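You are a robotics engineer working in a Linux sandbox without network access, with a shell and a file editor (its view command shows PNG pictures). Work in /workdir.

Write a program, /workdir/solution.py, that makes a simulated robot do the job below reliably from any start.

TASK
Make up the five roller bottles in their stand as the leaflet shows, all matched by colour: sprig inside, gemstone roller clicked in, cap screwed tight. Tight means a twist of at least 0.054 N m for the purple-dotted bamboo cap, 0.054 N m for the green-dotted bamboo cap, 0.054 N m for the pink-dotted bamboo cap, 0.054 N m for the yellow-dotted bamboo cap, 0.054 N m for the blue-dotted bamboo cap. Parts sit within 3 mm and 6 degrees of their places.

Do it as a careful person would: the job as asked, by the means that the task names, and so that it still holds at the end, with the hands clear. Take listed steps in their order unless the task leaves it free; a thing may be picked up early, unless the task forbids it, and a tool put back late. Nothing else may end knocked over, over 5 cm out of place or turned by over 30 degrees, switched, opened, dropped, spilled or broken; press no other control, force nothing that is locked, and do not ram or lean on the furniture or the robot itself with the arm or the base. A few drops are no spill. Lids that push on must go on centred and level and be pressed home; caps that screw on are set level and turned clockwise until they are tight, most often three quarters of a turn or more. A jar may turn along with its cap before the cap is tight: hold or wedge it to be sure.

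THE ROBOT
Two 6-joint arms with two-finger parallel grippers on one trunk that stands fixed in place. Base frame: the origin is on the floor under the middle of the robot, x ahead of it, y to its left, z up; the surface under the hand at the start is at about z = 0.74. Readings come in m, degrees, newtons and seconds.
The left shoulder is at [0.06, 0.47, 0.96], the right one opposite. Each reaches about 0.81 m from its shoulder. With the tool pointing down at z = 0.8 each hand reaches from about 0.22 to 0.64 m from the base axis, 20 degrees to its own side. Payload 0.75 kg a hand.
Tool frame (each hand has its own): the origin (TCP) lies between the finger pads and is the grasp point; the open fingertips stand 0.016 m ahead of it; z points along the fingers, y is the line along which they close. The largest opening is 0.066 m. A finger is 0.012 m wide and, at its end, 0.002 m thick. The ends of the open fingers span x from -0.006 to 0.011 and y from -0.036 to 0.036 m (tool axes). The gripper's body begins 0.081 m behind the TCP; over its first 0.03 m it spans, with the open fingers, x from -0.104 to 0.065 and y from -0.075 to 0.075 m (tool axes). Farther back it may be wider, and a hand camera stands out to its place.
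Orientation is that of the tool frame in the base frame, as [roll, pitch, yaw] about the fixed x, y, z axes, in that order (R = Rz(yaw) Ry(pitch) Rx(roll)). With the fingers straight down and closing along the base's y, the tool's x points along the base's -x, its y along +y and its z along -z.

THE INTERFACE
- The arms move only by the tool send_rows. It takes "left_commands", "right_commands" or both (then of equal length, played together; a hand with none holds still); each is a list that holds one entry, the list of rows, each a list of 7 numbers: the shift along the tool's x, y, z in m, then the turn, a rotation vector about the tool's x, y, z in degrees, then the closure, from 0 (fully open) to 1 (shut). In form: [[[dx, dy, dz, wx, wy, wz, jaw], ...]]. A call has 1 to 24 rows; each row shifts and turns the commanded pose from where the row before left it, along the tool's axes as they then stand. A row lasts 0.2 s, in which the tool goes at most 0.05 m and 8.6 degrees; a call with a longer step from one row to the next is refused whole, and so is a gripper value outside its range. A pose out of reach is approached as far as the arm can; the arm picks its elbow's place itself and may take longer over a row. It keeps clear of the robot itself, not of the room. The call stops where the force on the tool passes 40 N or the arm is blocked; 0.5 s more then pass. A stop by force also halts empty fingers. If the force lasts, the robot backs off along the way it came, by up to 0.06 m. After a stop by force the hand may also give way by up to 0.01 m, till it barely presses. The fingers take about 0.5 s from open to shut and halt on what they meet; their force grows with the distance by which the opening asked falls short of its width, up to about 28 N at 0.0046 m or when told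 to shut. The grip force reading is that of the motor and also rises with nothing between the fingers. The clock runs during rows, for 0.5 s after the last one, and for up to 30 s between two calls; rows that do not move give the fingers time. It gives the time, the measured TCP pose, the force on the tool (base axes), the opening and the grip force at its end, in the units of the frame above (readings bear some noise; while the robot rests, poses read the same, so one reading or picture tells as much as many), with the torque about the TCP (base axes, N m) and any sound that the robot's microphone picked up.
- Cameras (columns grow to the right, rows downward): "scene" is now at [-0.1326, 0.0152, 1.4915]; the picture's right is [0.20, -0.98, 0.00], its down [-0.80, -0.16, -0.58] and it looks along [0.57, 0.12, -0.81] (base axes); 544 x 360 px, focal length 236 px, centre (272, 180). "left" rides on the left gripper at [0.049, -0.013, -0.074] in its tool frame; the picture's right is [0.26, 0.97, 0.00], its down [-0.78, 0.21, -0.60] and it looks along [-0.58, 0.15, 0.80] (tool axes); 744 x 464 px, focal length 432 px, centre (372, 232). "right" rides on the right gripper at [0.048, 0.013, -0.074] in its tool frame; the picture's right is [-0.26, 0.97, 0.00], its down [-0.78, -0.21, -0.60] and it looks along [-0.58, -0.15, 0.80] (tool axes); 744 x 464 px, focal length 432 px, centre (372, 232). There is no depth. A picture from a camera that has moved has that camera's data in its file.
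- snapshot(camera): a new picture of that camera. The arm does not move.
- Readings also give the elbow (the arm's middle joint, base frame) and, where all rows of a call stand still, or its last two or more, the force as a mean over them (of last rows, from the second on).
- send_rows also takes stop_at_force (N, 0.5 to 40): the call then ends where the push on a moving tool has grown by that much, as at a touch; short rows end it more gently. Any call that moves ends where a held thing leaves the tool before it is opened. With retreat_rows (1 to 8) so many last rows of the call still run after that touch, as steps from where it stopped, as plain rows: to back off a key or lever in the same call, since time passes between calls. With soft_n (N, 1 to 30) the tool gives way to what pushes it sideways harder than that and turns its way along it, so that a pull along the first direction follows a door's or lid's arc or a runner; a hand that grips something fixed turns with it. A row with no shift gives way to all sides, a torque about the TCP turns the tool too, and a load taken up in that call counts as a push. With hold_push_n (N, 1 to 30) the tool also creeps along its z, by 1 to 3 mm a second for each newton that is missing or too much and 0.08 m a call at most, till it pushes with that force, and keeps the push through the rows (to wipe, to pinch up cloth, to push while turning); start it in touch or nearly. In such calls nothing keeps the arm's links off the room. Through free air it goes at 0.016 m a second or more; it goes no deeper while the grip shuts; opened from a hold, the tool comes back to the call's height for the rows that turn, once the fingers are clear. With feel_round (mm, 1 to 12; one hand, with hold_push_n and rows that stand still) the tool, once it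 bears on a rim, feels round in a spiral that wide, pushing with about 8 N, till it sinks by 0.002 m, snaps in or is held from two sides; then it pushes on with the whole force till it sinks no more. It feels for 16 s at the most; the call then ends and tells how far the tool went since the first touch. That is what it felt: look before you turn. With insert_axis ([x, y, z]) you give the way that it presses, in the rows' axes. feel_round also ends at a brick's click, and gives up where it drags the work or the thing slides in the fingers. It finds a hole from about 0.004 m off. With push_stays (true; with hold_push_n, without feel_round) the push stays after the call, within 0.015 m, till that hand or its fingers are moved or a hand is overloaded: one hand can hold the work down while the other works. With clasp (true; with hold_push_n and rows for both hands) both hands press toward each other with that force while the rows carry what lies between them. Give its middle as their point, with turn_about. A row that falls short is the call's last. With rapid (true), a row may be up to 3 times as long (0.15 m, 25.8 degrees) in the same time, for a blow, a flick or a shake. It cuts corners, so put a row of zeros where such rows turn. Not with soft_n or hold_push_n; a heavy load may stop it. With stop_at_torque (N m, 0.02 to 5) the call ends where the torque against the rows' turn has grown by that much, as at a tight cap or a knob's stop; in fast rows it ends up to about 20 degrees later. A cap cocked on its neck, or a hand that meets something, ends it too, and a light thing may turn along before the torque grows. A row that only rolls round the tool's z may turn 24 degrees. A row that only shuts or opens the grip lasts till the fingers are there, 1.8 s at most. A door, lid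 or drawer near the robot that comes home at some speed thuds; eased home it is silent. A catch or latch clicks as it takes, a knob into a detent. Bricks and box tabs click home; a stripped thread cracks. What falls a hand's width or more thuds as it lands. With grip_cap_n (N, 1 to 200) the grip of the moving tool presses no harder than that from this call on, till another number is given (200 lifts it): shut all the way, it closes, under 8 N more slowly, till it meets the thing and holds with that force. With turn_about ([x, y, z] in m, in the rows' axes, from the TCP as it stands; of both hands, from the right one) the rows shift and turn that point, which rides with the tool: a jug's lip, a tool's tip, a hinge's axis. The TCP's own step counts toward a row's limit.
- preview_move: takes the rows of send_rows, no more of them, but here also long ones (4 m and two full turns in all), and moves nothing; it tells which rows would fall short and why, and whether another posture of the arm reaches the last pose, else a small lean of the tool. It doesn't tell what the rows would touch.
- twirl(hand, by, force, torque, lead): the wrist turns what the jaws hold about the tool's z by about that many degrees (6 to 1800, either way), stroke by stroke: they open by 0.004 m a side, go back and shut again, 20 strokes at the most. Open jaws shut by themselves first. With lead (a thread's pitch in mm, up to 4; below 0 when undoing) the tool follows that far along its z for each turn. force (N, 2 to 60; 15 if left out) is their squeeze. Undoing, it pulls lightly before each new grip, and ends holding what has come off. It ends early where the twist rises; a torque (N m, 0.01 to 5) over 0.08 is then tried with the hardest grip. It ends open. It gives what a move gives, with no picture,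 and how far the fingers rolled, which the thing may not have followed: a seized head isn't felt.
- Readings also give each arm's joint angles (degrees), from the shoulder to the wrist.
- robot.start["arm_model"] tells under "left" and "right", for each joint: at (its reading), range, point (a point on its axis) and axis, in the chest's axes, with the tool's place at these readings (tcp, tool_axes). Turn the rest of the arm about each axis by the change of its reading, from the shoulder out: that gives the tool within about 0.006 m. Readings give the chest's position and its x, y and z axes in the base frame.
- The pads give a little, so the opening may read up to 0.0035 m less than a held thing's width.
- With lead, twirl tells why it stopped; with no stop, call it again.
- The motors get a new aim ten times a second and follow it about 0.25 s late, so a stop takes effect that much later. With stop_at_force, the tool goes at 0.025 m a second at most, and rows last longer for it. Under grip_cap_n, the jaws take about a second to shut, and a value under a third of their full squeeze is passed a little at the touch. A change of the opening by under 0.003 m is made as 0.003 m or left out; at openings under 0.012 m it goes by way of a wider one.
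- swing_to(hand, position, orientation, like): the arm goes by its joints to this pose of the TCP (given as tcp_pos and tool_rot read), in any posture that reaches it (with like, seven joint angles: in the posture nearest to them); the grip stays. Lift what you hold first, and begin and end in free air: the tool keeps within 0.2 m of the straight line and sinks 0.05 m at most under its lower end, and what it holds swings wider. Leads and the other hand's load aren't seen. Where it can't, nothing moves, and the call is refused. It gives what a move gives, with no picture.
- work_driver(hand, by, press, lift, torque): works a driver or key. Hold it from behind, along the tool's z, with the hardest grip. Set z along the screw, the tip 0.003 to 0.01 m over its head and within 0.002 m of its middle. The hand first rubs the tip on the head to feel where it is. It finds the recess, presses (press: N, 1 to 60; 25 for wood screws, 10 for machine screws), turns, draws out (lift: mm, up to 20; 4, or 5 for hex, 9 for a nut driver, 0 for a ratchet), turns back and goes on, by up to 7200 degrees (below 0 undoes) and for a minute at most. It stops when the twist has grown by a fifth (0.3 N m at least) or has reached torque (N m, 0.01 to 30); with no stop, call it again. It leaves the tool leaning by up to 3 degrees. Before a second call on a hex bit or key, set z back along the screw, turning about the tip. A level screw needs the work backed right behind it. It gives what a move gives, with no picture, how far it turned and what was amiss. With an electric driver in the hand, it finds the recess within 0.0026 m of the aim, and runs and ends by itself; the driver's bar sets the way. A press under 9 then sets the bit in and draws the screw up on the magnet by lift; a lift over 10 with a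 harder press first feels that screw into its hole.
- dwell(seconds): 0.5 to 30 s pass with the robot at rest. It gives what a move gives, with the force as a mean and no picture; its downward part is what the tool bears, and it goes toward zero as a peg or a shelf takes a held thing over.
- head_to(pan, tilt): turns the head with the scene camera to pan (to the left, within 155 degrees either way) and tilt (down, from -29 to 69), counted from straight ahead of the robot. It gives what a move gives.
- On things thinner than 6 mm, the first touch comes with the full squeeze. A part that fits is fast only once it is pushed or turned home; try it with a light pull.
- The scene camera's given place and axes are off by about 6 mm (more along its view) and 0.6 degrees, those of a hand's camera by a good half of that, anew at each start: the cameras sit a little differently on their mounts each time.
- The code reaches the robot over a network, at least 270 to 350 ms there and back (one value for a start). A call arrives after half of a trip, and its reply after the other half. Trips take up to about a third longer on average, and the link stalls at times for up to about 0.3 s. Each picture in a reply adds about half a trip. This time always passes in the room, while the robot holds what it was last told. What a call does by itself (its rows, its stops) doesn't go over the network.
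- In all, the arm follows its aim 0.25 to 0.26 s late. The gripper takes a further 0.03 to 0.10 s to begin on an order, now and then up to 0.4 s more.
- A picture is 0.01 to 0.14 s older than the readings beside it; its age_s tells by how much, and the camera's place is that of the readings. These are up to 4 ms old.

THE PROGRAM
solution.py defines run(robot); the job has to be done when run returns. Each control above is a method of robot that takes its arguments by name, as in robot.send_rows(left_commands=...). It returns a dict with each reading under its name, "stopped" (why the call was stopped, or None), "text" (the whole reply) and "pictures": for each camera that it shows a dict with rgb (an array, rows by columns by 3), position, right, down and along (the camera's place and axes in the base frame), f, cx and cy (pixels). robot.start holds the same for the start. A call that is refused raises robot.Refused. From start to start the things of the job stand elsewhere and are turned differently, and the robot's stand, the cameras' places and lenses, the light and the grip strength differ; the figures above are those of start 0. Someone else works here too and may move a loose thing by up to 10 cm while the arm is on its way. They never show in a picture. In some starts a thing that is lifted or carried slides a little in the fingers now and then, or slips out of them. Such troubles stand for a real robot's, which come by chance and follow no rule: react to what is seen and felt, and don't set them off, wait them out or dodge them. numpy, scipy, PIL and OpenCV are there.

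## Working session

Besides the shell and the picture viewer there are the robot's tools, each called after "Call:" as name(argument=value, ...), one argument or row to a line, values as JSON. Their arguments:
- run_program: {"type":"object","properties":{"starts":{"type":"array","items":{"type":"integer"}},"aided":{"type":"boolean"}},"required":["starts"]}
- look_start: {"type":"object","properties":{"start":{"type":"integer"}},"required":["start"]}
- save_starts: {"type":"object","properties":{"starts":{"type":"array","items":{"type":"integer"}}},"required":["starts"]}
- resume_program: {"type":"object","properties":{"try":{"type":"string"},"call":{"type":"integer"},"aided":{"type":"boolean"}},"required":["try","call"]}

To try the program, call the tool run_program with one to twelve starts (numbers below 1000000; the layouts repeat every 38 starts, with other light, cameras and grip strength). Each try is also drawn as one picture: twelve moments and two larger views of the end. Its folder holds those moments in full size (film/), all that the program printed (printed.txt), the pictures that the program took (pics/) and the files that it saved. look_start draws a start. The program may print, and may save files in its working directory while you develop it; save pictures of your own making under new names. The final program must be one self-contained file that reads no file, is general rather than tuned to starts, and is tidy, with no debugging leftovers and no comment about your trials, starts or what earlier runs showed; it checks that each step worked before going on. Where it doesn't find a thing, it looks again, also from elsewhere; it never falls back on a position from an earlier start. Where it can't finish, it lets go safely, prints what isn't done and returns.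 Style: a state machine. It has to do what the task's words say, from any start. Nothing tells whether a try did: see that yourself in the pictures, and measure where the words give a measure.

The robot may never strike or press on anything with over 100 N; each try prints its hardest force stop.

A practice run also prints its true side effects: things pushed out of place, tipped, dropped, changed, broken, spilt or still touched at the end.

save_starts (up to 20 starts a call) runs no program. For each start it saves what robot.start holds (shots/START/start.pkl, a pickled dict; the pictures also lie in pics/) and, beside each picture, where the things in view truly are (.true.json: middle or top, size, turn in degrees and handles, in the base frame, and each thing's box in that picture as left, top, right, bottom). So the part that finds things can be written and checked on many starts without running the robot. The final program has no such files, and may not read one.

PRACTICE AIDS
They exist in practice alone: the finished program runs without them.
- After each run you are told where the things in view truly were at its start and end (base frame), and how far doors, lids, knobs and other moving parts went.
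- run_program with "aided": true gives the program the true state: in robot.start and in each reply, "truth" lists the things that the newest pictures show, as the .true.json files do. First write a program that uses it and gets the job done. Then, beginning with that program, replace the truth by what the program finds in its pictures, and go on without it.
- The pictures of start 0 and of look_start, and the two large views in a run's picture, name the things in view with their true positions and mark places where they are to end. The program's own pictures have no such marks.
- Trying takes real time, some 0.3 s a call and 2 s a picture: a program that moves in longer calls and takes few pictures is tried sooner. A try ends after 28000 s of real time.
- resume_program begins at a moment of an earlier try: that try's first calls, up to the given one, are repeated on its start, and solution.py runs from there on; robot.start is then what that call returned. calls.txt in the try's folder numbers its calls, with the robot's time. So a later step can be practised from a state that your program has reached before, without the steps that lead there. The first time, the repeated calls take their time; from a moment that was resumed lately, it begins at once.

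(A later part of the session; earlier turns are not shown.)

View /workdir/v/a.png

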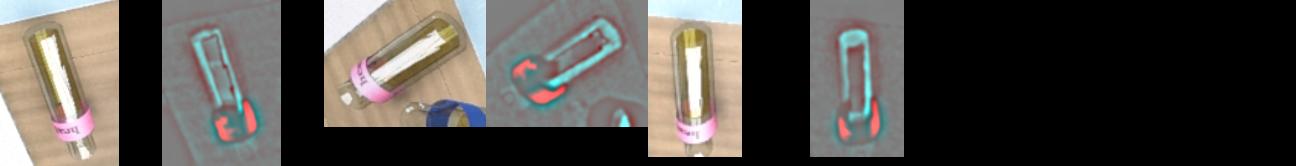

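```bash
cd /workdir && ls src && wc -l src/[a-h]_*.py src/y_dev.py && cat b.sh && cat src/h_job.py
```

```text
a_kin.py
b_board.py
c_arm.py
d_shape.py
e_see.py
f_plan.py
g_move.py
h_job.py
x1.py
x10.py
x11.py
x12.py
x13.py
x14.py
x15.py
x16.py
x17.py
x18.py
x19.py
x2.py
x20.py
x21.py
x22.py
x23.py
x24.py
x25.py
x26.py
x27.py
x28.py
x29.py
x3.py
x30.py
x4.py
x5.py
x6.py
x7.py
x8.py
x9.py
x_rig.py
y_dev.py
    98 src/a_kin.py
   255 src/b_board.py
   235 src/c_arm.py
    32 src/d_shape.py
   457 src/e_see.py
   321 src/f_plan.py
   187 src/g_move.py
   414 src/h_job.py
    94 src/y_dev.py
  2093 total
#!/bin/bash
# dev build: b.sh [checkpoint]
cd /workdir; cat src/[a-h]_*.py src/y_dev.py > solution.py; if [ -n "$1" ]; then echo "RESUME='$1'" >> solution.py; else echo "RESUME=None" >> solution.py; fi
[ -n "$2" ] && cat $2 >> solution.py
python -m pyflakes solution.py 2>/dev/null | grep -v "redefinition\|unused" ; python -c "compile(open('solution.py').read(),'s','exec')"


# ---------------------------------------------------------------- the job

WORK_AREA = ((-0.21, -0.41), (0.23, 0.43))
ORDER = (BOTTLE, SPRIG, ROLLER, CAP)
LEAST_MATCH = {BOTTLE: 0.3, SPRIG: 0.3, ROLLER: 0.53, CAP: 0.42}
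SQUEEZE = {BOTTLE: 200, SPRIG: 5, ROLLER: 200, CAP: 200}
MOUTH = {BOTTLE: STAND_TOP, SPRIG: NECK_TOP, ROLLER: NECK_TOP, CAP: NECK_TOP + 0.014}
ENTERED = {BOTTLE: STAND_TOP - 0.003, SPRIG: NECK_TOP - 0.026, ROLLER: NECK_TOP - 0.003, CAP: NECK_TOP - 0.003}
FEELING = {kind: [0 * UP] + [level(heading) * radius for radius in radii for heading in np.array([0, 180, 90, 270]) + 30000 * radius]
           for kind, radii in ((BOTTLE, [0.002]), (SPRIG, []), (ROLLER, [0.0012, 0.0024]), (CAP, [0.0012, 0.0024]))}
CAP_HOME, THREAD_TURN, TIGHT_TWIST, SCREW_PUSH = 0.082, 500.0, 0.065, 11.0
MOST_FAILURES = 8

State = enum.Enum("State", "CALIBRATE SURVEY CHOOSE LOCATE PLAN PICK SET_DOWN INSERT PRESS VERIFY SCREW INSPECT RECOVER FINISH DONE")


class Job:
    """The state machine: each state is the method of that name and returns the next state."""

    def __init__(self, robot):
        self.robot, self.world = robot, World()
        self.arms = [Arm(self, side) for side in ("left", "right")]
        self.arm = self.thing = self.held = self.way = self.picture = None
        self.failures, self.shunned, self.tight, self.given_up = collections.Counter(), [], set(), set()
        self.surveys, self.putting_back, self.inspections = 0, False, 0

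    def run(self, state=State.CALIBRATE):
        while state is not State.DONE:
            dev(self, "state", state)
            try:
                state = getattr(self, state.name.lower())()
            except (Trouble, self.robot.Refused) as trouble:
                print(f"{state.name.lower()} ({self.thing}): {trouble}")
                dev(self, "trouble", trouble)
                self.failures[str(self.thing)] += 1
                hopeless = state is State.FINISH or sum(self.failures.values()) > 10 * MOST_FAILURES
                state = State.RECOVER if not hopeless else State.DONE if state is State.FINISH else State.FINISH

    # ------------------------------------------------------------ helpers

    def call(self, name, **arguments):
        reply = getattr(self.robot, name)(**arguments)
        dev(self, "call", name, reply)
        if "clock" in reply:
            for arm in self.arms:
                arm.read(reply)
        return reply

    def use(self, arm):
        """Makes this the working arm and sends the other out of the way."""
        for other in self.arms:
            if other is not arm and abs(other.q - PARKED).max() > 5:
                travel(other, self.world.room(), PARKED)
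        self.arm = arm

    def nearest_arm(self, point):
        return min(self.arms, key=lambda arm: np.linalg.norm(point - arm.cal.shoulder))

    def watch(self, target, wish, without=()):
        """A close picture of a target, by the working arm if that can see it well."""
        room = self.world.room()
        for arm in sorted(self.arms, key=lambda arm: np.linalg.norm(target - arm.cal.shoulder) - 0.08 * (arm is self.arm)):
            q = viewpoint(arm, room, self.world.room(without), target, wish)
            if q is not None:
                self.use(arm)
                arm.open()
                travel(arm, room, q)
                return arm.look()
        raise Trouble("no place to look from")

    def watch_slot(self, colour, height, back):
        """A close picture of a place in the stand from that side; it also tells where the stand and its bottle are now."""
        target = apply(self.world.stand, [HOLE_X, SLOT_Y[colour], height])
        picture = self.watch(target, lambda way: 4 * np.linalg.norm(way - unit(back)), [(kind.name, colour) for kind in ORDER])
        stand, count = fit_stand(self.world.stand, [picture], fine=False)
        dev(self, "stand", stand, count)
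        if count == 0:
            raise Trouble("the stand isn't where it was")
        self.world.stand = stand
        bottle, match = still_there(self.world.seat(BOTTLE, colour), [picture])
        dev(self, "seen", bottle, match)
        if match < LEAST_MATCH[BOTTLE] or np.linalg.norm(bottle.centre - self.world.seat(BOTTLE, colour).centre) > 0.003:
            return picture, None
        return picture, bottle

    def height_on(self, bottle, kind, picture):
        """The height of the foot of a roller or cap on its bottle, and how well it matches there."""
        guesses = [standing(kind, bottle.colour, bottle.centre, height) for height in np.arange(0.08, 0.1, 0.001)]
        thing = max(guesses, key=Sight([picture], guesses[8], fine=False).score)
        thing = Sight([picture], thing).fit(thing, [UP, unit(np.cross(UP, thing.centre - picture.T[:3, 3]))])
        match = Sight([picture], thing, fine=False).match(thing)
        dev(self, "seen", thing, match)
        return thing.foot[2], match

    def carry(self, goal, like):
        """Takes the held part over a pose, sees how it sits in the fingers, and gives the tool's pose for the goal."""
        arm = self.arm
        travel(arm, self.world.room(), arm.joints(moved(carrying(self.held, goal, like.T), 0.012 * UP), like.q), self.held)
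        self.picture = arm.look()
        if arm.width < self.way.pick.grasp.width - 0.006:
            raise Trouble("it slipped out of the fingers")
        held, match = in_hand(self.held, self.picture)
        dev(self, "held", held, match)
        if match > 0.3 and not self.way.pick.grasp.ends and held.kind in (ROLLER, CAP):
            self.held = held
        return carrying(self.held, goal, like.T)

    def let_go(self, gap, away):
        arm = self.arm
        arm.open(arm.width + 2 * gap)
        self.held = None
        arm.glide(0.012 * unit(away[:3, 3] - arm.T[:3, 3]))
        arm.trace([arm.q, *column(arm, arm.q, arm.T[2, 3] + 0.03)[1:]])

    # ------------------------------------------------------------ states

    def calibrate(self):
        for arm in self.arms:
            if not arm.swing(PARKED):
                raise Trouble("an arm can't get out of the head's view")
        for pan, tilt in (0, 50), (15, 55), (-15, 45), (0, 60):
            self.call("head_to", pan=pan, tilt=tilt)
            board, match = find_board(Picture(self.call("snapshot", camera="scene")["pictures"]["scene"]))
            dev(self, "board", board, match)
            if match > 0.4:
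                for arm in self.arms:
                    arm.cal = Calibration(arm.side, board, arm.mount)
                return State.SURVEY
        print("The work board doesn't show; nothing is done.")
        return State.DONE

    def survey(self):
        """Looks the whole work area over, which also calibrates the arms, and notes where everything is."""
        world, pictures = self.world, []
        shift = level(100 * self.surveys) * 0.03 * (self.surveys > 0)
        self.surveys += 1
        for arm in sorted(self.arms, key=lambda arm: arm is not self.arm):
            self.use(arm)
            arm.open()
            taken = []
            for q in survey_postures(arm, shift):
                travel(arm, world.room(), q)
                taken.append(arm.look())
            if len(arm.cal.views) < 6:
                raise Trouble("too little of the board's grid showed")
            pictures += [arm.placed(picture) for picture in taken]
        world.leaflet = find_leaflet(pictures) or world.leaflet
        world.stand = find_stand(pictures, WORK_AREA)
        if world.stand is None:
            raise Trouble("the stand doesn't show")
        world.loose = []
        for kind in ORDER:
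            missing = [colour for colour in COLOURS if (kind.name, colour) not in world.made]
            if kind in (BOTTLE, SPRIG):
                found = [pair for colour in missing for pair in search(kind, colour, pictures, WORK_AREA, 3)[:1]]
            else:
                found = search(kind, None, pictures, WORK_AREA, 16)[:len(missing) + 1] if missing else []
            for thing, match in found:
                thing.colour = thing.colour or colour_of(thing, pictures)
                dev(self, "seen", thing, match)
                if match > LEAST_MATCH[kind]:
                    world.loose.append(thing)
        return State.CHOOSE

    def choose(self):
        """The leaflet's order: all bottles, all sprigs, all rollers, all caps; of each, the hardest to reach first."""
        world = self.world
        for kind in ORDER:
            for colour in COLOURS:
                if self.failures[f"{colour} {kind.name}"] >= MOST_FAILURES:
                    self.given_up.add(colour)
                if kind is CAP and (CAP.name, colour) in world.made and colour not in self.tight | self.given_up:
                    self.thing = world.in_stand(CAP, colour)
                    return State.SCREW
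            wanted = [colour for colour in COLOURS if (kind.name, colour) not in world.made and colour not in self.given_up]
            if not wanted:
                continue
            things = [thing for thing in world.loose if thing.kind is kind and thing.colour in wanted + [None]]
            things = [thing for thing in things if self.failures[str(thing)] < MOST_FAILURES]
            if not things:
                self.failures.update(2 * [f"{colour} {kind.name}" for colour in wanted])
                return State.SURVEY

            def reach(thing):
                seat = world.seat(kind, thing.colour).centre
                return np.linalg.norm(seat - (self.arms[0] if kind is BOTTLE else self.nearest_arm(seat)).cal.shoulder)

            self.thing = min(things, key=lambda thing: (self.failures[str(thing)], -reach(thing) if thing.colour else -9))
            return State.LOCATE
        self.thing = None
        return State.INSPECT

    def locate(self):
        """Takes a close look at the chosen part, and a second from elsewhere if it isn't just as expected."""
        old, kind = self.thing, self.thing.kind
        target = old.at(kind.length / 2 + kind.mark)
        best = unit(UP + 0.7 * old.axis) if old.colour is None else UP if old.lies else None
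        self.picture = self.watch(target, lambda way: 4 * (abs(way[2] - 0.75) if best is None else np.linalg.norm(way - best)), [old])
        pictures = [self.picture]
        thing, match = still_there(old, pictures)
        thing.colour = thing.colour or colour_of(thing, pictures)
        dev(self, "seen", thing, match)
        if match < LEAST_MATCH[kind] or np.linalg.norm(thing.foot - old.foot) > 0.0025 or self.failures[str(old)]:
            first = unit(self.picture.T[:3, 3] - target)
            pictures.append(self.watch(target, lambda way: 8 * abs(np.linalg.norm(way - first) - 0.7), [old]))
            others = [other for other in self.world.loose if other is not old]
            found = [refined(thing, pictures)] + search(kind, old.colour, pictures, (target[:2] - 0.04, target[:2] + 0.04), 3)
            found = [pair for pair in found if all(np.linalg.norm(pair[0].centre - other.centre) > 0.008 for other in others)]
            thing, match = max(found, key=lambda pair: pair[1], default=(thing, 0.0))
            thing.colour = colour_of(thing, pictures) or old.colour if kind in (ROLLER, CAP) else old.colour
            dev(self, "seen", thing, match)
        self.world.loose.remove(old)
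        if match < LEAST_MATCH[kind]:
            self.failures[str(old)] += 1
            return State.SURVEY
        self.world.loose.append(thing)
        self.thing = thing
        return State.CHOOSE if thing.colour != old.colour else State.PLAN

    def plan(self):
        self.way = Planner(self.world, self.arms, self.thing, self.shunned).plan()
        dev(self, "plan", self.way)
        if self.way is None:
            raise Trouble("there is no way to take it")
        return State.PICK

    def pick(self):
        pick, thing = self.way.pick, self.thing
        arm, grasp = pick.arm, pick.grasp
        self.use(arm)
        arm.open(pick.opening)
        travel(arm, self.world.room(), arm.joints(backed(pick.T), pick.q))
        picture = arm.look()
        if views_of(thing, [picture]):
            seen, match = still_there(thing, [picture])
            dev(self, "seen", seen, match)
            if match < 0.6 * LEAST_MATCH[thing.kind] and not self.failures[str(thing)]:
                raise Trouble("it isn't where it was")
            seen, match = still_there(thing, [picture, self.picture])
            dev(self, "seen", seen, match)
            if match > LEAST_MATCH[thing.kind]:
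                thing.centre, thing.axis = seen.centre, seen.axis
        self.shunned.append((arm.side, pick.q))
        close_in(arm, grasp.on(thing, pick.spin), grasp.point)
        arm.shut(SQUEEZE[thing.kind])
        dev(self, "gripped")
        if not -0.0045 < arm.width - grasp.width < 0.003:
            raise Trouble("the fingers closed on something else")
        self.held, self.putting_back = between_pads(thing.carried(inverse(arm.T)), grasp), False
        self.world.loose.remove(thing)
        dev(self, "lifted")
        arm.glide(UP * (0.026 if thing.kind is SPRIG else 0.012))
        dev(self, "lifted")
        self.shunned.pop()
        return State.INSERT if self.way.final else State.SET_DOWN

    def set_down(self):
        arm, goal, put = self.arm, self.way.goal, self.way.put
        T = self.carry(Thing(goal.kind, goal.colour, goal.centre + 0.015 * UP, goal.axis), put)
        arm.line(moved(T, -0.006 * UP), 0.01)
        descend(arm, self.held.centre, goal.centre - 0.001 * UP, goal.centre[2] + 0.004, TOUCH)
        arm.relax()
        self.thing = Thing(goal.kind, goal.colour, np.r_[apply(arm.T, self.held.centre)[:2], goal.centre[2]], goal.axis)
        self.world.loose.append(self.thing)
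        self.let_go((put.opening - put.grasp.width) / 2, backed(arm.T))
        self.failures[f"moving {self.thing}"] += 0.25
        return State.LOCATE if self.failures[f"moving {self.thing}"] < 1 else State.CHOOSE

    def entry(self, seat):
        """The pose in which a part comes to the mouth. A bottle finds its hole best leaning away from the arm."""
        arm, kind = self.arm, seat.kind
        outward, room = unit((seat.centre - arm.cal.shoulder) * [1, 1, 0]), self.world.room()
        for tilt in (9, 6, 3, 0) if kind is BOTTLE else (0,):
            axis = unit(UP + outward * np.tan(np.radians(tilt)))
            foot = np.r_[seat.centre[:2], MOUTH[kind]] - outward * 0.0013 * (tilt > 0)
            entry = Thing(kind, seat.colour, foot + axis * kind.length / 2, axis)
            T = carrying(self.held, entry, self.way.put.T)
            q = posture(arm, moved(T, 0.024 * UP))[1]
            if q is not None and q[2] > 32 and room.for_hand(arm, moved(T, -0.005 * UP), arm.width)[0] > 0.003:
                break
        return entry

    def insert(self):
        """Lowers the part into or onto its place, trying round about if it meets the rim."""
        arm, kind, colour = self.arm, self.thing.kind, self.thing.colour
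        seat = self.world.seat(kind, colour)
        entry = self.entry(seat)
        T = self.carry(entry.carried(moved(np.eye(4), 0.012 * UP)), self.way.put)
        dev(self, "target", seat, entry)
        for offset in FEELING[kind]:
            arm.line(moved(T, offset), 0.006)
            over = np.r_[entry.foot[:2], 0] + offset
            if kind is BOTTLE:
                height = descend(arm, self.held.foot, over + (STAND_TOP - 0.005) * UP, STAND_TOP, 5.5, entry.axis[2] < 0.9999)
            elif kind is SPRIG:
                height = descend(arm, self.held.foot, over + seat.foot[2] * UP, seat.foot[2] + 0.002, TOUCH)
            else:
                height = descend(arm, self.held.foot, over + (seat.foot[2] - 0.001) * UP, MOUTH[kind], 5.5)
            dev(self, "lowered", offset, height)
            if height < ENTERED[kind]:
                break
            arm.glide(entry.axis * (MOUTH[kind] + 0.012 - height))
        else:
            raise Trouble("it doesn't go in")
        if kind in (ROLLER, CAP):
            return State.PRESS
        if kind is BOTTLE:
            arm.line(carrying(self.held, standing(kind, colour, seat.centre, 0.016), arm.T), 0.004)
            height = descend(arm, self.held.foot, seat.foot, STAND_TOP, 6.5)
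            dev(self, "lowered", offset, height)
            if height > HOLE_FLOOR + 0.008:
                raise Trouble("it doesn't go down")
        arm.relax()
        dev(self, "lifted")
        self.world.made[kind.name, colour] = seat.carried(inverse(self.world.stand))
        self.let_go(0.003, moved(arm.T, UP))
        return State.VERIFY

    def press(self):
        """Presses a roller until it clicks, or a cap onto the start of its thread."""
        arm, kind, foot = self.arm, self.thing.kind, self.held.foot
        self.world.made[kind.name, self.thing.colour] = self.world.seat(kind, self.thing.colour).carried(inverse(self.world.stand))
        self.held, q = None, arm.q
        for force in (4, 8, 11, 14, 17, 20, 24, 28) if kind is ROLLER else (3, 6):
            text = arm.press(q, foot, -force * UP)["text"]
            dev(self, "pressed", force, foot)
            if "snap" in text or "click" in text:
                break
        arm.relax()
        self.let_go(0.003, moved(arm.T, UP))
        return State.VERIFY

    def verify(self):
        """Looks at the part in its place."""
        world, kind, colour = self.world, self.thing.kind, self.thing.colour
        picture, bottle = self.watch_slot(colour, 0.06, (-1, 0, 0.8))
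        placed = bottle is not None
        if placed and kind in (ROLLER, CAP):
            height, match = self.height_on(bottle, kind, picture)
            placed = match > 0.3 and height < FOOT_LEVEL[kind.name] + 0.004
        if not placed:
            del world.made[kind.name, colour]
            self.failures[str(self.thing)] += 1
            return State.SURVEY
        return State.CHOOSE

    def screw(self):
        """Turns a cap stroke by stroke, pressing its bottle into the stand, until the twist has risen twice running."""
        colour, world = self.thing.colour, self.world
        room = world.room(without=[(kind.name, colour) for kind in ORDER])
        cap = standing(CAP, colour, world.in_stand(BOTTLE, colour).centre, CAP_HOME + 0.002)
        (_, grasp, path), arm = max(((stroke_for(arm, room, cap), arm) for arm in self.arms), key=lambda pair: pair[0][0])
        dev(self, "stroke", arm, grasp, path)
        if len(path) < 3:
            raise Trouble("there is no room to turn it")
        self.use(arm)
        first = arm.cal.tool(path[0])
        arm.open(grasp.width + 0.008)
        travel(arm, world.room(), arm.joints(backed(first), path[0]))
        close_in(arm, first, grasp.point)
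        turned, rises = 0.0, 0
        while rises < 2 and turned < 1300:
            arm.shut(SQUEEZE[CAP])
            if abs(arm.width - grasp.width) > 0.004:
                raise Trouble("the fingers closed on something else")
            start, push = arm.T, -SCREW_PUSH * UP
            arm.press(arm.q, grasp.point, push)
            stopped = arm.trace(path, grasp.point, push, stop_at_torque=TIGHT_TWIST)["stopped"]
            angle = -rotvec(arm.T[:3, :3] @ start[:3, :3].T)[2] % 360
            angle = angle if angle < 300 else 0.0
            turned += max(angle, 20.0)
            dev(self, "turned", angle, stopped, grasp.point)
            rises += bool(stopped) and turned > THREAD_TURN
            arm.relax()
            arm.open(grasp.width + 0.008)
            if rises < 2:
                arm.trace([arm.q] + path[:int(angle / 8) + 1][::-1])
                arm.place(grasp.point, apply(first, grasp.point), 0.0008, 0.0015, 4)
        self.let_go(0.0, moved(arm.T, UP))
        picture, bottle = self.watch_slot(colour, 0.08, (-1, 0, 0.6))
        if rises < 2 or bottle is None or self.height_on(bottle, CAP, picture)[0] > CAP_HOME + 0.002:
            raise Trouble("the cap isn't tight")
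        self.tight.add(colour)
        return State.CHOOSE

    def inspect(self):
        return State.FINISH

    def recover(self):
        """Puts back what the hand still holds, gets it clear, and looks anew."""
        arm = self.arm
        if arm is None:
            return State.CALIBRATE
        lost = self.held is not None and arm.width < self.way.pick.grasp.width - 0.006
        if self.held is not None and not lost and not self.putting_back:
            self.putting_back, self.way = True, self.way._replace(put=self.way.pick, goal=self.thing, final=False)
            return State.SET_DOWN
        lost = self.held is not None
        self.let_go(0.004, backed(arm.T))
        return State.SURVEY if lost or self.thing is None or self.world.stand is None else State.CHOOSE

    def finish(self):
        self.use(None)
        for colour in COLOURS:
            missing = [kind.name for kind in ORDER if (kind.name, colour) not in self.world.made]
            if missing or colour not in self.tight:
                print(f"Not done, {colour}: " + (", ".join(missing) + " not in place" if missing else "cap not known to be tight"))
        return State.DONE


def run(robot):
    Job(robot).run()
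```

```bash
cd /workdir && cat src/g_move.py && cat src/x29.py && cat src/y_dev.py
```

```text
# ---------------------------------------------------------------- getting about and looking

PARKED = np.array([8.0, -25.0, 110.0, 0.0, 75.0, 0.0])
# Views of the left half of the work area: the spot (x, y), heading off the arm's own, tilt, distance and roll.
SURVEY = [(0.0, 0.1, 0, 25, 0.33, 0), (0.0, 0.25, 10, 20, 0.33, -20), (0.1, 0.3, 30, 30, 0.33, 0), (0.1, 0.12, -20, 30, 0.31, 30),
          (-0.08, 0.0, 0, 15, 0.3, 60), (-0.1, 0.15, 0, 10, 0.28, -90), (-0.08, 0.33, 20, 10, 0.3, 90), (0.0, 0.2, 0, -5, 0.24, 150),
          (0.05, 0.36, 20, 20, 0.3, -60), (0.15, 0.2, 0, 25, 0.3, -10), (-0.03, 0.1, -50, 40, 0.26, 0), (-0.03, 0.2, 50, 35, 0.26, -40)]


def facing(arm, target, heading, tilt, distance, roll):
    """The tool pose whose camera looks at the target from that far, `tilt` degrees off straight down."""
    R = tool_axes(heading, tilt, roll + 90)
    return pose(R, target - R[:, 2] * distance) @ inverse(arm.cal.mount)


def survey_postures(arm, shift):
    sign = -MIRROR[arm.side]
    for x, y, heading, tilt, distance, roll in SURVEY:
        target = np.array([x, y * sign, 0.0]) + shift
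        for ease in range(8):
            T = facing(arm, target, bearing(target - arm.cal.shoulder) + sign * heading * (1 - ease / 8), tilt + 4 * ease, distance, sign * roll)
            T[2, 3] = max(T[2, 3], 0.15)
            options = [q for q in arm.cal.joints(T) if (q > LOW + 8).all() and (q < HIGH - 8).all() and q[2] > 30 and q[4] > 10]
            if options:
                yield options[0]
                break


def viewpoint(arm, room, sights, target, wish):
    """Joint angles for a close look at a target; wish(direction to the camera) gives a cost. None if there are none."""
    options = []
    for heading, tilt, distance, roll in itertools.product(range(0, 360, 24), (8, 22, 36, 50, 62), (0.19, 0.24, 0.3), (0, 90, 180, -90)):
        T = facing(arm, target, heading, tilt, distance, roll)
        cost, q = posture(arm, T)
        if q is not None:
            back = -(T @ arm.cal.mount)[:3, 2]
            options.append(Hold(0.3 * cost + 15 * distance + wish(back) + abs(q - arm.q).max() / 120, arm, None, back, T, q, distance))

    def check(hold):
        if min(room.for_hand(arm, hold.T, OPENING)) > 0.02:
            blocked = sights.gaps(target + hold.spin * np.linspace(0.025, hold.opening, 24)[:, None]).min() < 0.008
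            return hold._replace(cost=hold.cost + 4 * blocked)

    return next((hold.q for hold in cheapest(options, check)), None)


def column(arm, q, height):
    """Joint angles that lift the tool to a height, drawn toward the shoulder as far as the reach demands."""
    T, path, drawn = arm.cal.tool(q), [q], 0.0
    inward, rise = unit((arm.cal.shoulder - T[:3, 3]) * [1, 1, 0]), height - T[2, 3]
    for lift in np.linspace(0, rise, int(np.ceil(max(rise, 0) / 0.025)) + 1)[1:]:
        while not (options := [p for p in arm.cal.joints(moved(T, lift * UP + drawn * inward)) if p[2] > min(q[2] - 3, 36)]):
            drawn += 0.004
        path.append(min(options, key=lambda p: abs(p - path[-1]).max()))
    return path


def joint_line(arm, a, b):
    n = int(np.ceil(max(abs(b - a).max() / 6, np.linalg.norm(arm.cal.tool(a)[:3, 3] - arm.cal.tool(b)[:3, 3]) / 0.03, 1)))
    return list(np.linspace(a, b, n + 1))


def free_way(arm, room, goal, held):
    """A way up, across and down to the goal's joint angles that keeps the hand and its load clear."""
    def space(q):
        if (q < LOW + 1).any() or (q > HIGH - 1).any():
            return -1.0
        T = arm.cal.tool(q)
        gaps = list(room.for_hand(arm, T, arm.width))
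        if held is not None:
            points = held.carried(T).points()[::3]
            gaps += [room.gaps(points).min(), (points[:, 2] - ground(points)).min()]
        return min(gaps)

    best = (-np.inf, None)
    for height in (-1.0, 0.05, 0.08, 0.11, 0.14, 0.17, 0.2, 0.24, 0.28, 0.33):
        up, down = column(arm, arm.q, height), column(arm, goal, height)
        across = joint_line(arm, up[-1], down[-1])
        spare = [space(q) - (0.03 if across[0][4] * across[-1][4] < 0 else 0.016) for q in across]
        for leg in up, down:
            spare += [space(q) - min(0.003, space(leg[0]) - 0.001) for q in leg[1:]]
        best = max(best, (min(spare), (up, across, down[::-1])), key=lambda option: option[0])
        if best[0] > 0:
            break
    if best[0] < -0.006:
        raise Trouble("there is no free way")
    return best[1]


def travel(arm, room, goal, held=None):
    """Goes to the goal's joint angles; where the wrist has to pass through straight, it does so by the joints."""
    up, across, down = free_way(arm, room, goal, held)
    if len(up) > 1:
        arm.trace(up)
    if across[0][4] * across[-1][4] < 0:
        bend = np.array(across)[:, 4] * np.sign(across[0][4])
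        before, after = across[max((bend > 12).sum() - 1, 0)], across[min((bend > -12).sum(), len(across) - 1)]
        arm.trace(joint_line(arm, arm.q, before))
        arm.swing(after)
    arm.trace(joint_line(arm, arm.q, across[-1]))
    if abs(arm.q - across[-1]).max() > 5 and not arm.swing(across[-1]):
        raise Trouble("the arm didn't get where it was sent")
    if len(down) > 1:
        arm.trace([arm.q] + down[1:])


def carrying(held, goal, like):
    """The tool pose, as near as may be to the given one, that puts a held part in the goal pose."""
    now = like[:3, :3] @ held.axis
    R = turn(np.cross(now, goal.axis), np.degrees(np.arccos(np.clip(now @ goal.axis, -1, 1)))) @ like[:3, :3]
    return pose(R, goal.centre - R @ held.centre)


def between_pads(held, grasp):
    """A part (tool axes) as the closing pads centre and align it."""
    flat = np.array([1.0, 0.0, 1.0])
    return Thing(held.kind, held.colour, held.centre * flat, held.axis * (1 - flat if grasp.ends else flat))


def close_in(arm, T, point):
    """Brings the open fingers from the waiting pose round a part."""
    near = blend(T, backed(T), 0.4)
    arm.line(near, 0.012)
    arm.place(point, apply(near, point), 0.001, 0.002, 4)
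    arm.glide(apply(T, point) + 0.002 * UP - apply(arm.T, point))
    arm.place(point, apply(T, point), 0.0007, 0.0006)
    if np.linalg.norm(apply(arm.T, point) - apply(T, point)) > 0.003:
        raise Trouble("the fingers didn't get round the part")


def descend(arm, point, goal, mouth, limit, aslant=False):
    """Lowers a point of the tool to a goal or till it bears with the limit force, steering it while it is above the mouth."""
    waits = 0
    for _ in range(40):
        now = apply(arm.T, point)
        miss, above = (goal - now) * [1, 1, 0], now[2] - mouth
        dev(arm.rig, "descend", now - goal, above)
        if now[2] < goal[2] + 0.0008 or arm.force[2] > limit:
            break
        if arm.force[2] > TOUCH and not aslant:
            arm.bear(point, 3.0)
            continue
        if above > 0.0045:
            step = min(above - 0.003, 0.007)
        elif above > 0.0012 and np.linalg.norm(miss) > 0.0006 and waits < 5:
            step, waits = 0.0003, waits + 1
        else:
            step = 0.0015 if above > -0.002 else 0.003
        arm.glide(0.9 * miss * (above > 0.0005) - step * UP, slack=0.0005)
    return now[2]


def stroke_for(arm, room, cap):
    """The grasp and the joint angles, from first to last, of the longest clockwise stroke that the arm can give a cap."""
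    best = (0.0, None, [])
    for lean, roll in (0, 0), (14, 180), (14, 0), (26, 180), (26, 0), (38, 180), (38, 0), (48, 180):
        grasp, run = Grasp(CAP, lean, roll, 0.019), []
        for spin in bearing(cap.centre - arm.cal.shoulder) + np.arange(360 if lean == 0 else 144, -361 if lean == 0 else -145, -8):
            T = grasp.on(cap, spin)
            q = posture(arm, T)[1]
            fits = q is not None and q[2] > 48 and q[4] > 20 and abs(q[5]) < 160 and room.for_hand(arm, T, grasp.width + 0.008)[0] > 0.003
            run = (run if run and abs(q - run[-1]).max() < 25 else []) + [q] if fits else []
            worth = min(len(run), 24) * (1 - lean / 150)
            if worth > best[0]:
                best = (worth, grasp, run[-24:])
    return best


def tipping(cap, way, degrees):
    """The move that tips a bottle in its hole toward a level direction."""
    return about(np.r_[cap.centre[:2], (HOLE_FLOOR + STAND_TOP) / 2], turn(np.cross(UP, way), degrees))


def wedge_for(arm, room, cap, grasp, path, degrees):
    """The part of a stroke, and the direction along the pads' line of closing, in which the bottle is best tipped."""
    n, best = min(len(path), 7), (np.inf, None, None)
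    for first, sign in itertools.product(range(len(path) - n + 1), (1, -1)):
        poses = [arm.cal.tool(q) for q in path[first:first + n]]
        way = unit(sign * poses[n // 2][:3, 1] * [1, 1, 0])
        poses = [tipping(cap, way, degrees) @ T for T in poses[::max(n // 2, 1)]]
        space = min(room.for_hand(arm, T, grasp.width)[0] for T in poses)
        postures = [posture(arm, T) for T in poses]
        if space > 0.002 and all(q is not None and q[4] > 12 for _, q in postures):
            best = min(best, (max(cost for cost, _ in postures) + way[0] - 100 * min(space, 0.008), path[first:first + n], way), key=lambda option: option[0])
    return best[1:]
def _screw(self):
    colour, world = self.thing.colour, self.world
    room = world.room(without=[(kind.name, colour) for kind in ORDER])
    cap = standing(CAP, colour, world.in_stand(BOTTLE, colour).centre, CAP_HOME + 0.002)
    (_, grasp, path), arm = max(((stroke_for(arm, room, cap), arm) for arm in self.arms), key=lambda pair: pair[0][0])
    self.use(arm)
    first = arm.cal.tool(path[0])
    arm.open(grasp.width + 0.008)
    travel(arm, world.room(), arm.joints(backed(first), path[0]))
    close_in(arm, first, grasp.point)
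    def tr(tag):
        self.call('snapshot',camera=arm.side);c,b=(true_of(k,colour) for k in(CAP,BOTTLE));t=D.truth['roller bottle stand']
        log('RES',tag,'bottle %d tilt %d rel %d'%(b[1],b[2],(b[1]-c[1])%360),'stand',mm(np.array(t['centre'])-D.origin),t['yaw'],t['tilt'],'' if c[3]==b[3]==D.n else 'old')
    def wind(q):
        a,b=(int(np.argmin([abs(p-x).max() for p in path])) for x in (arm.q,q))
        arm.trace([arm.q]+[path[i] for i in np.linspace(a,b,abs(a-b)+1).round().astype(int)]);arm.place(grasp.point, apply(arm.cal.tool(q), grasp.point), 0.0008, 0.0015, 4)
    turned=0
    while turned<545:
        wind(path[0]);arm.shut(200);arm.press(arm.q, grasp.point, -5*UP);part=path[:2+int((545-turned)/8)]
        arm.trace(part, grasp.point, -5*UP);turned+=8*(len(part)-1);arm.relax();arm.open(grasp.width + 0.008)
    tr('%s %s %d/%d n%d before'%(colour,arm.side,grasp.lean,grasp.roll,len(path)))
    for al,push,lim in ((11,8,0.1),(11,8,0.1),(13,8,0.1),(13,8,0.14)):
        part,way=wedge_for(arm,room,cap,grasp,path,al)
        if part is None: log('RES none');continue
        wind(part[0]);arm.shut(200);start=arm.T
        qs=[arm.q]+[arm.joints(tipping(cap,way,a)@start) for a in np.linspace(0,al,4)[1:]]
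        arm.trace(qs,grasp.point,-push*UP,rest=2);tr(' tipped %d way %d'%(al,bearing(way)))
        s2=arm.T;qs=qs[-1:]+[arm.joints(tipping(cap,way,al)@about(cap.centre,rot_z(-4*(i+1)))@start) for i in range(2*len(part)-2)]
        r=arm.trace(qs,grasp.point,-push*UP,stop_at_torque=lim);angle=-rotvec(arm.T[:3,:3]@s2[:3,:3].T)[2]
        tr('   lim %.2f %s turned %.0f'%(lim,bool(r['stopped']),angle))
        now=about(cap.centre,rot_z(-angle))@start
        arm.trace([arm.q]+[arm.joints(tipping(cap,way,a)@now) for a in (al/2,0)],grasp.point,-2*UP);arm.relax();arm.open(grasp.width + 0.008)
    tr('end')
    self.let_go(0.0, moved(arm.T, UP))
    picture, bottle = self.watch_slot(colour, 0.08, (-1, 0, 0.6))
    self.tight.add(colour)
    return State.CHOOSE if len(self.tight)<3 else State.DONE
Job.screw=_screw

import pickle,time,os,traceback
np.set_printoptions(precision=1,suppress=True,linewidth=220)
LOG=open('log.txt','w')
NAMES=dict(purple=('lavender','amethyst','purple'),green=('rosemary','jade','green'),pink=('heather','rose q','pink'),yellow=('goldenrod','citrine','yellow'),blue=('cornflower','lapis','blue-d'))
BUDGET,TIME=2600,6000
class D: state='';tr=[];n=0;truth={};origin=None;pics=0;meta=[];t0=time.time()
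def log(*a): print(*a,file=LOG,flush=True)
def mm(v): return '['+' '.join('%.1f'%x for x in np.asarray(v)*1000)+']'
def true_of(kind,colour,near=None):
    c=[(k,t) for k,t in D.truth.items() if any(k.startswith(NAMES[c_]) for c_ in ([colour] if colour else NAMES)) and (kind.name if kind is not ROLLER else 'ball') in k]
    if not c or D.origin is None: return None
    o=[(np.array(t['centre'])-D.origin,t['yaw'],t['tilt'],t['n'],k) for k,t in c]
    return min(o,key=lambda x:np.linalg.norm(x[0]-near) if near is not None else 0)
def vs(t):
    r=true_of(t.kind,t.colour,t.centre)
    return '' if r is None else ' err %s tilt %s%s%s'%(mm(t.centre-r[0]),r[2],'' if r[3]==D.n else ' (old)','' if t.colour else ' '+r[4][:6])
GLOBALS={id(v):k for k,v in list(globals().items()) if isinstance(v,Kind)}
ALLG=[g for v in GRASPS.values() for l in v for g in l]
def dump(obj,path,robot):
    class P(pickle.Pickler):
        def persistent_id(self,o):
            if o is robot: return 'robot'
            if id(o) in GLOBALS: return 'g:'+GLOBALS[id(o)]
            if isinstance(o,type) and globals().get(o.__name__) is o and o.__module__==Job.__module__: return 'g:'+o.__name__
    with open(path,'wb') as f: P(f).dump(obj)
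def load(path,robot):
    class U(pickle.Unpickler):
        def persistent_load(self,i): return robot if i=='robot' else globals()[i[2:]]
    return U(open(path,'rb')).load()
_placed=Arm.look
def _look(self):
    p=_placed(self);j=self.rig
    D.meta.append(dict({k:v for k,v in p.__dict__.items() if k not in('rgb','raw','hidden')},gains=self.cal.gains,n=D.n,i=D.pics,state=D.state,thing=j.thing and (j.thing.kind.name,j.thing.colour,j.thing.centre,j.thing.axis),held=j.held and (j.held.centre,j.held.axis),stand=j.world.stand,truth={k:t for k,t in D.truth.items() if t['n']==D.n},origin=D.origin))
    return p
Arm.look=_look
def hs(h): return '%s%s%d/%d%+d q3=%d q5=%d'%(h.arm.side[0],'E' if h.grasp.ends else 'S' if h.grasp.shallow else '',h.grasp.lean,h.grasp.roll//180,h.spin,h.q[2],h.q[4])
def dev(j,what,*a):
    arm=j.arm
    if what=='call':
        D.n+=1;r=a[1];D.pics+=a[0]=='snapshot'
        for t in r.get('truth') or []:
            o=D.truth.get(t['name'])
            if o and D.origin is not None and not t['name'].startswith(('candle','drip')) and np.linalg.norm(np.array(o['centre'])-t['centre'])>0.003 and not (j.thing and j.thing.colour and t['name'].startswith(NAMES[j.thing.colour]) and (j.thing.kind.name if j.thing.kind is not ROLLER else 'ball') in t['name'] and D.state not in('LOCATE','PLAN','SURVEY')):
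                log(D.n,' MOVED',t['name'],'since',o['n'],mm(np.array(o['centre'])-D.origin),'->',mm(np.array(t['centre'])-D.origin),t['tilt'])
            D.truth[t['name']]=dict(t,n=D.n)
        if D.n>BUDGET or time.time()-D.t0>TIME: raise SystemError('budget')
        if r.get('stopped'): log(D.n,' STOP',r['stopped'][:90])
        elif a[0]!='snapshot':
            for l in r.get('text','').split('\n'):
                if l.strip() and not l.startswith(('left','right','clock','chest','head pan','truth')): log(D.n,' TEXT',l[:200])
    elif what=='state':
        D.state=a[0].name
        if a[0] is not State.CHOOSE: log(D.n,D.state,j.thing,'t=%d'%(time.time()-D.t0))
        if a[0] in(State.CHOOSE,State.FINISH):
            pic,way,j.picture,j.way=j.picture,j.way,None,None;dump((j,D.n,D.truth,D.origin),'ck_%d.pkl'%D.n,j.robot);j.picture,j.way=pic,way
            pickle.dump(D.meta,open('meta.pkl','wb'))
    elif what=='trouble': log(D.n,' TROUBLE',a[0],'| w %.1f'%(arm.width*1000) if arm else '',mm(arm.T[:3,3]) if arm else '',arm.q if arm else '')
    elif what=='board':
        p=a[0][:3,3];D.origin=np.r_[np.round((p[:2]-[0.425,-0.015])/0.05)*0.05+[0.425,-0.015],0.749];log(' board',mm(p),'%.2f'%a[1])
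    elif what=='seen': log(D.n,'  seen',a[0],mm(a[0].centre),a[0].axis*10,'m %.2f'%a[1],vs(a[0]))
    elif what=='stand':
        t=D.truth.get('roller bottle stand');log(D.n,'  stand',mm(a[0][:2,3]),'%.1f'%bearing(a[0][:3,0]),a[1],t and (mm(np.array(t['centre'])-D.origin),t['yaw']+90))
    elif what=='plan': p=a[0];log('  plan',p and ('%.1f'%p.cost,hs(p.pick),'open %.1f'%(p.pick.opening*1000),hs(p.put),mm(p.goal.centre),p.final))
    elif what=='gripped': log(D.n,'  grip w %.1f f %.1f'%(arm.width*1000,arm.squeeze),'miss',mm(arm.T[:3,3]-j.way.pick.grasp.on(j.thing,j.way.pick.spin)[:3,3]))
    elif what=='held':
        T=j.picture.tool;log(D.n,'  held m %.2f'%a[1],'foot moved',mm(T[:3,:3]@(a[0].foot-j.held.foot)),'turn %.1f'%np.degrees(np.cross(j.held.axis,a[0].axis)[1]),vs(a[0].carried(T)),'prior',vs(j.held.carried(T)))
    elif what=='target':
        t=D.truth.get('roller bottle stand');b=true_of(BOTTLE,a[0].colour)
        log('  entry tilt %.0f q3 %d'%(np.degrees(np.arccos(a[1].axis[2])),arm.q[2]),'seat err',mm((a[0].centre-b[0])[:2]) if b and a[0].kind is not BOTTLE else t and mm(a[0].centre[:2]-apply(pose(rot_z(t['yaw']+90),np.array(t['centre'])-D.origin),[HOLE_X,SLOT_Y[a[0].colour],0])[:2]));D.tr=[]
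    elif what=='descend': D.tr.append('%.1f/%.1f/%.0f'%(np.hypot(*a[0][:2])*1000,a[1]*1000,arm.force[2]))
    elif what=='lifted':
        if AIDED:
            p=arm.look();h,m=in_hand(j.held,p);T=p.tool
            log(D.n,'  lifted m %.2f'%m,'foot moved',mm(T[:3,:3]@(h.foot-j.held.foot)),'turn %.1f'%np.degrees(np.cross(j.held.axis,h.axis)[1]),'prior',vs(j.held.carried(T)),'w %.1f'%(arm.width*1000))
    elif what=='lowered': log(D.n,'  lowered',mm(a[0][:2]),'z %.1f'%(a[1]*1000),' '.join(D.tr));D.tr=[]
    elif what=='pressed': log(D.n,'  press',a[0],mm(apply(arm.T,a[1])),arm.force)
    elif what=='stroke': log('  stroke',a[0].side,a[1] and (a[1].lean,a[1].roll,len(a[2]),a[2][0],a[2][-1]))
    elif what=='turned':
        s=''
        if AIDED:
            j.call('snapshot',camera=arm.side);c,b=(true_of(k,j.thing.colour) for k in(CAP,BOTTLE))
            if c and b: s='cap %s %d bottle %d tilt %d rel %d%s'%(mm(c[0]),c[1],b[1],b[2],(b[1]-c[1])%360,'' if c[3]==b[3]==D.n else ' (old)')
        log(D.n,'  turned %.0f'%a[0],bool(a[1]),mm(apply(arm.T,a[2])),arm.force,'Mz %.2f'%arm.torque[2],s)
def run(robot):
    global AIDED
    AIDED='truth' in robot.start
    try:
        if RESUME:
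            j,D.n,D.truth,D.origin=load('/workdir/runs/'+RESUME,robot);j.run(State.CHOOSE)
        else: Job(robot).run()
    except SystemError: log('BUDGET')
    except Exception: log(traceback.format_exc());raise
    finally: pickle.dump(D.meta,open('meta.pkl','wb'));log('END',D.n,'t=%d'%(time.time()-D.t0))
```

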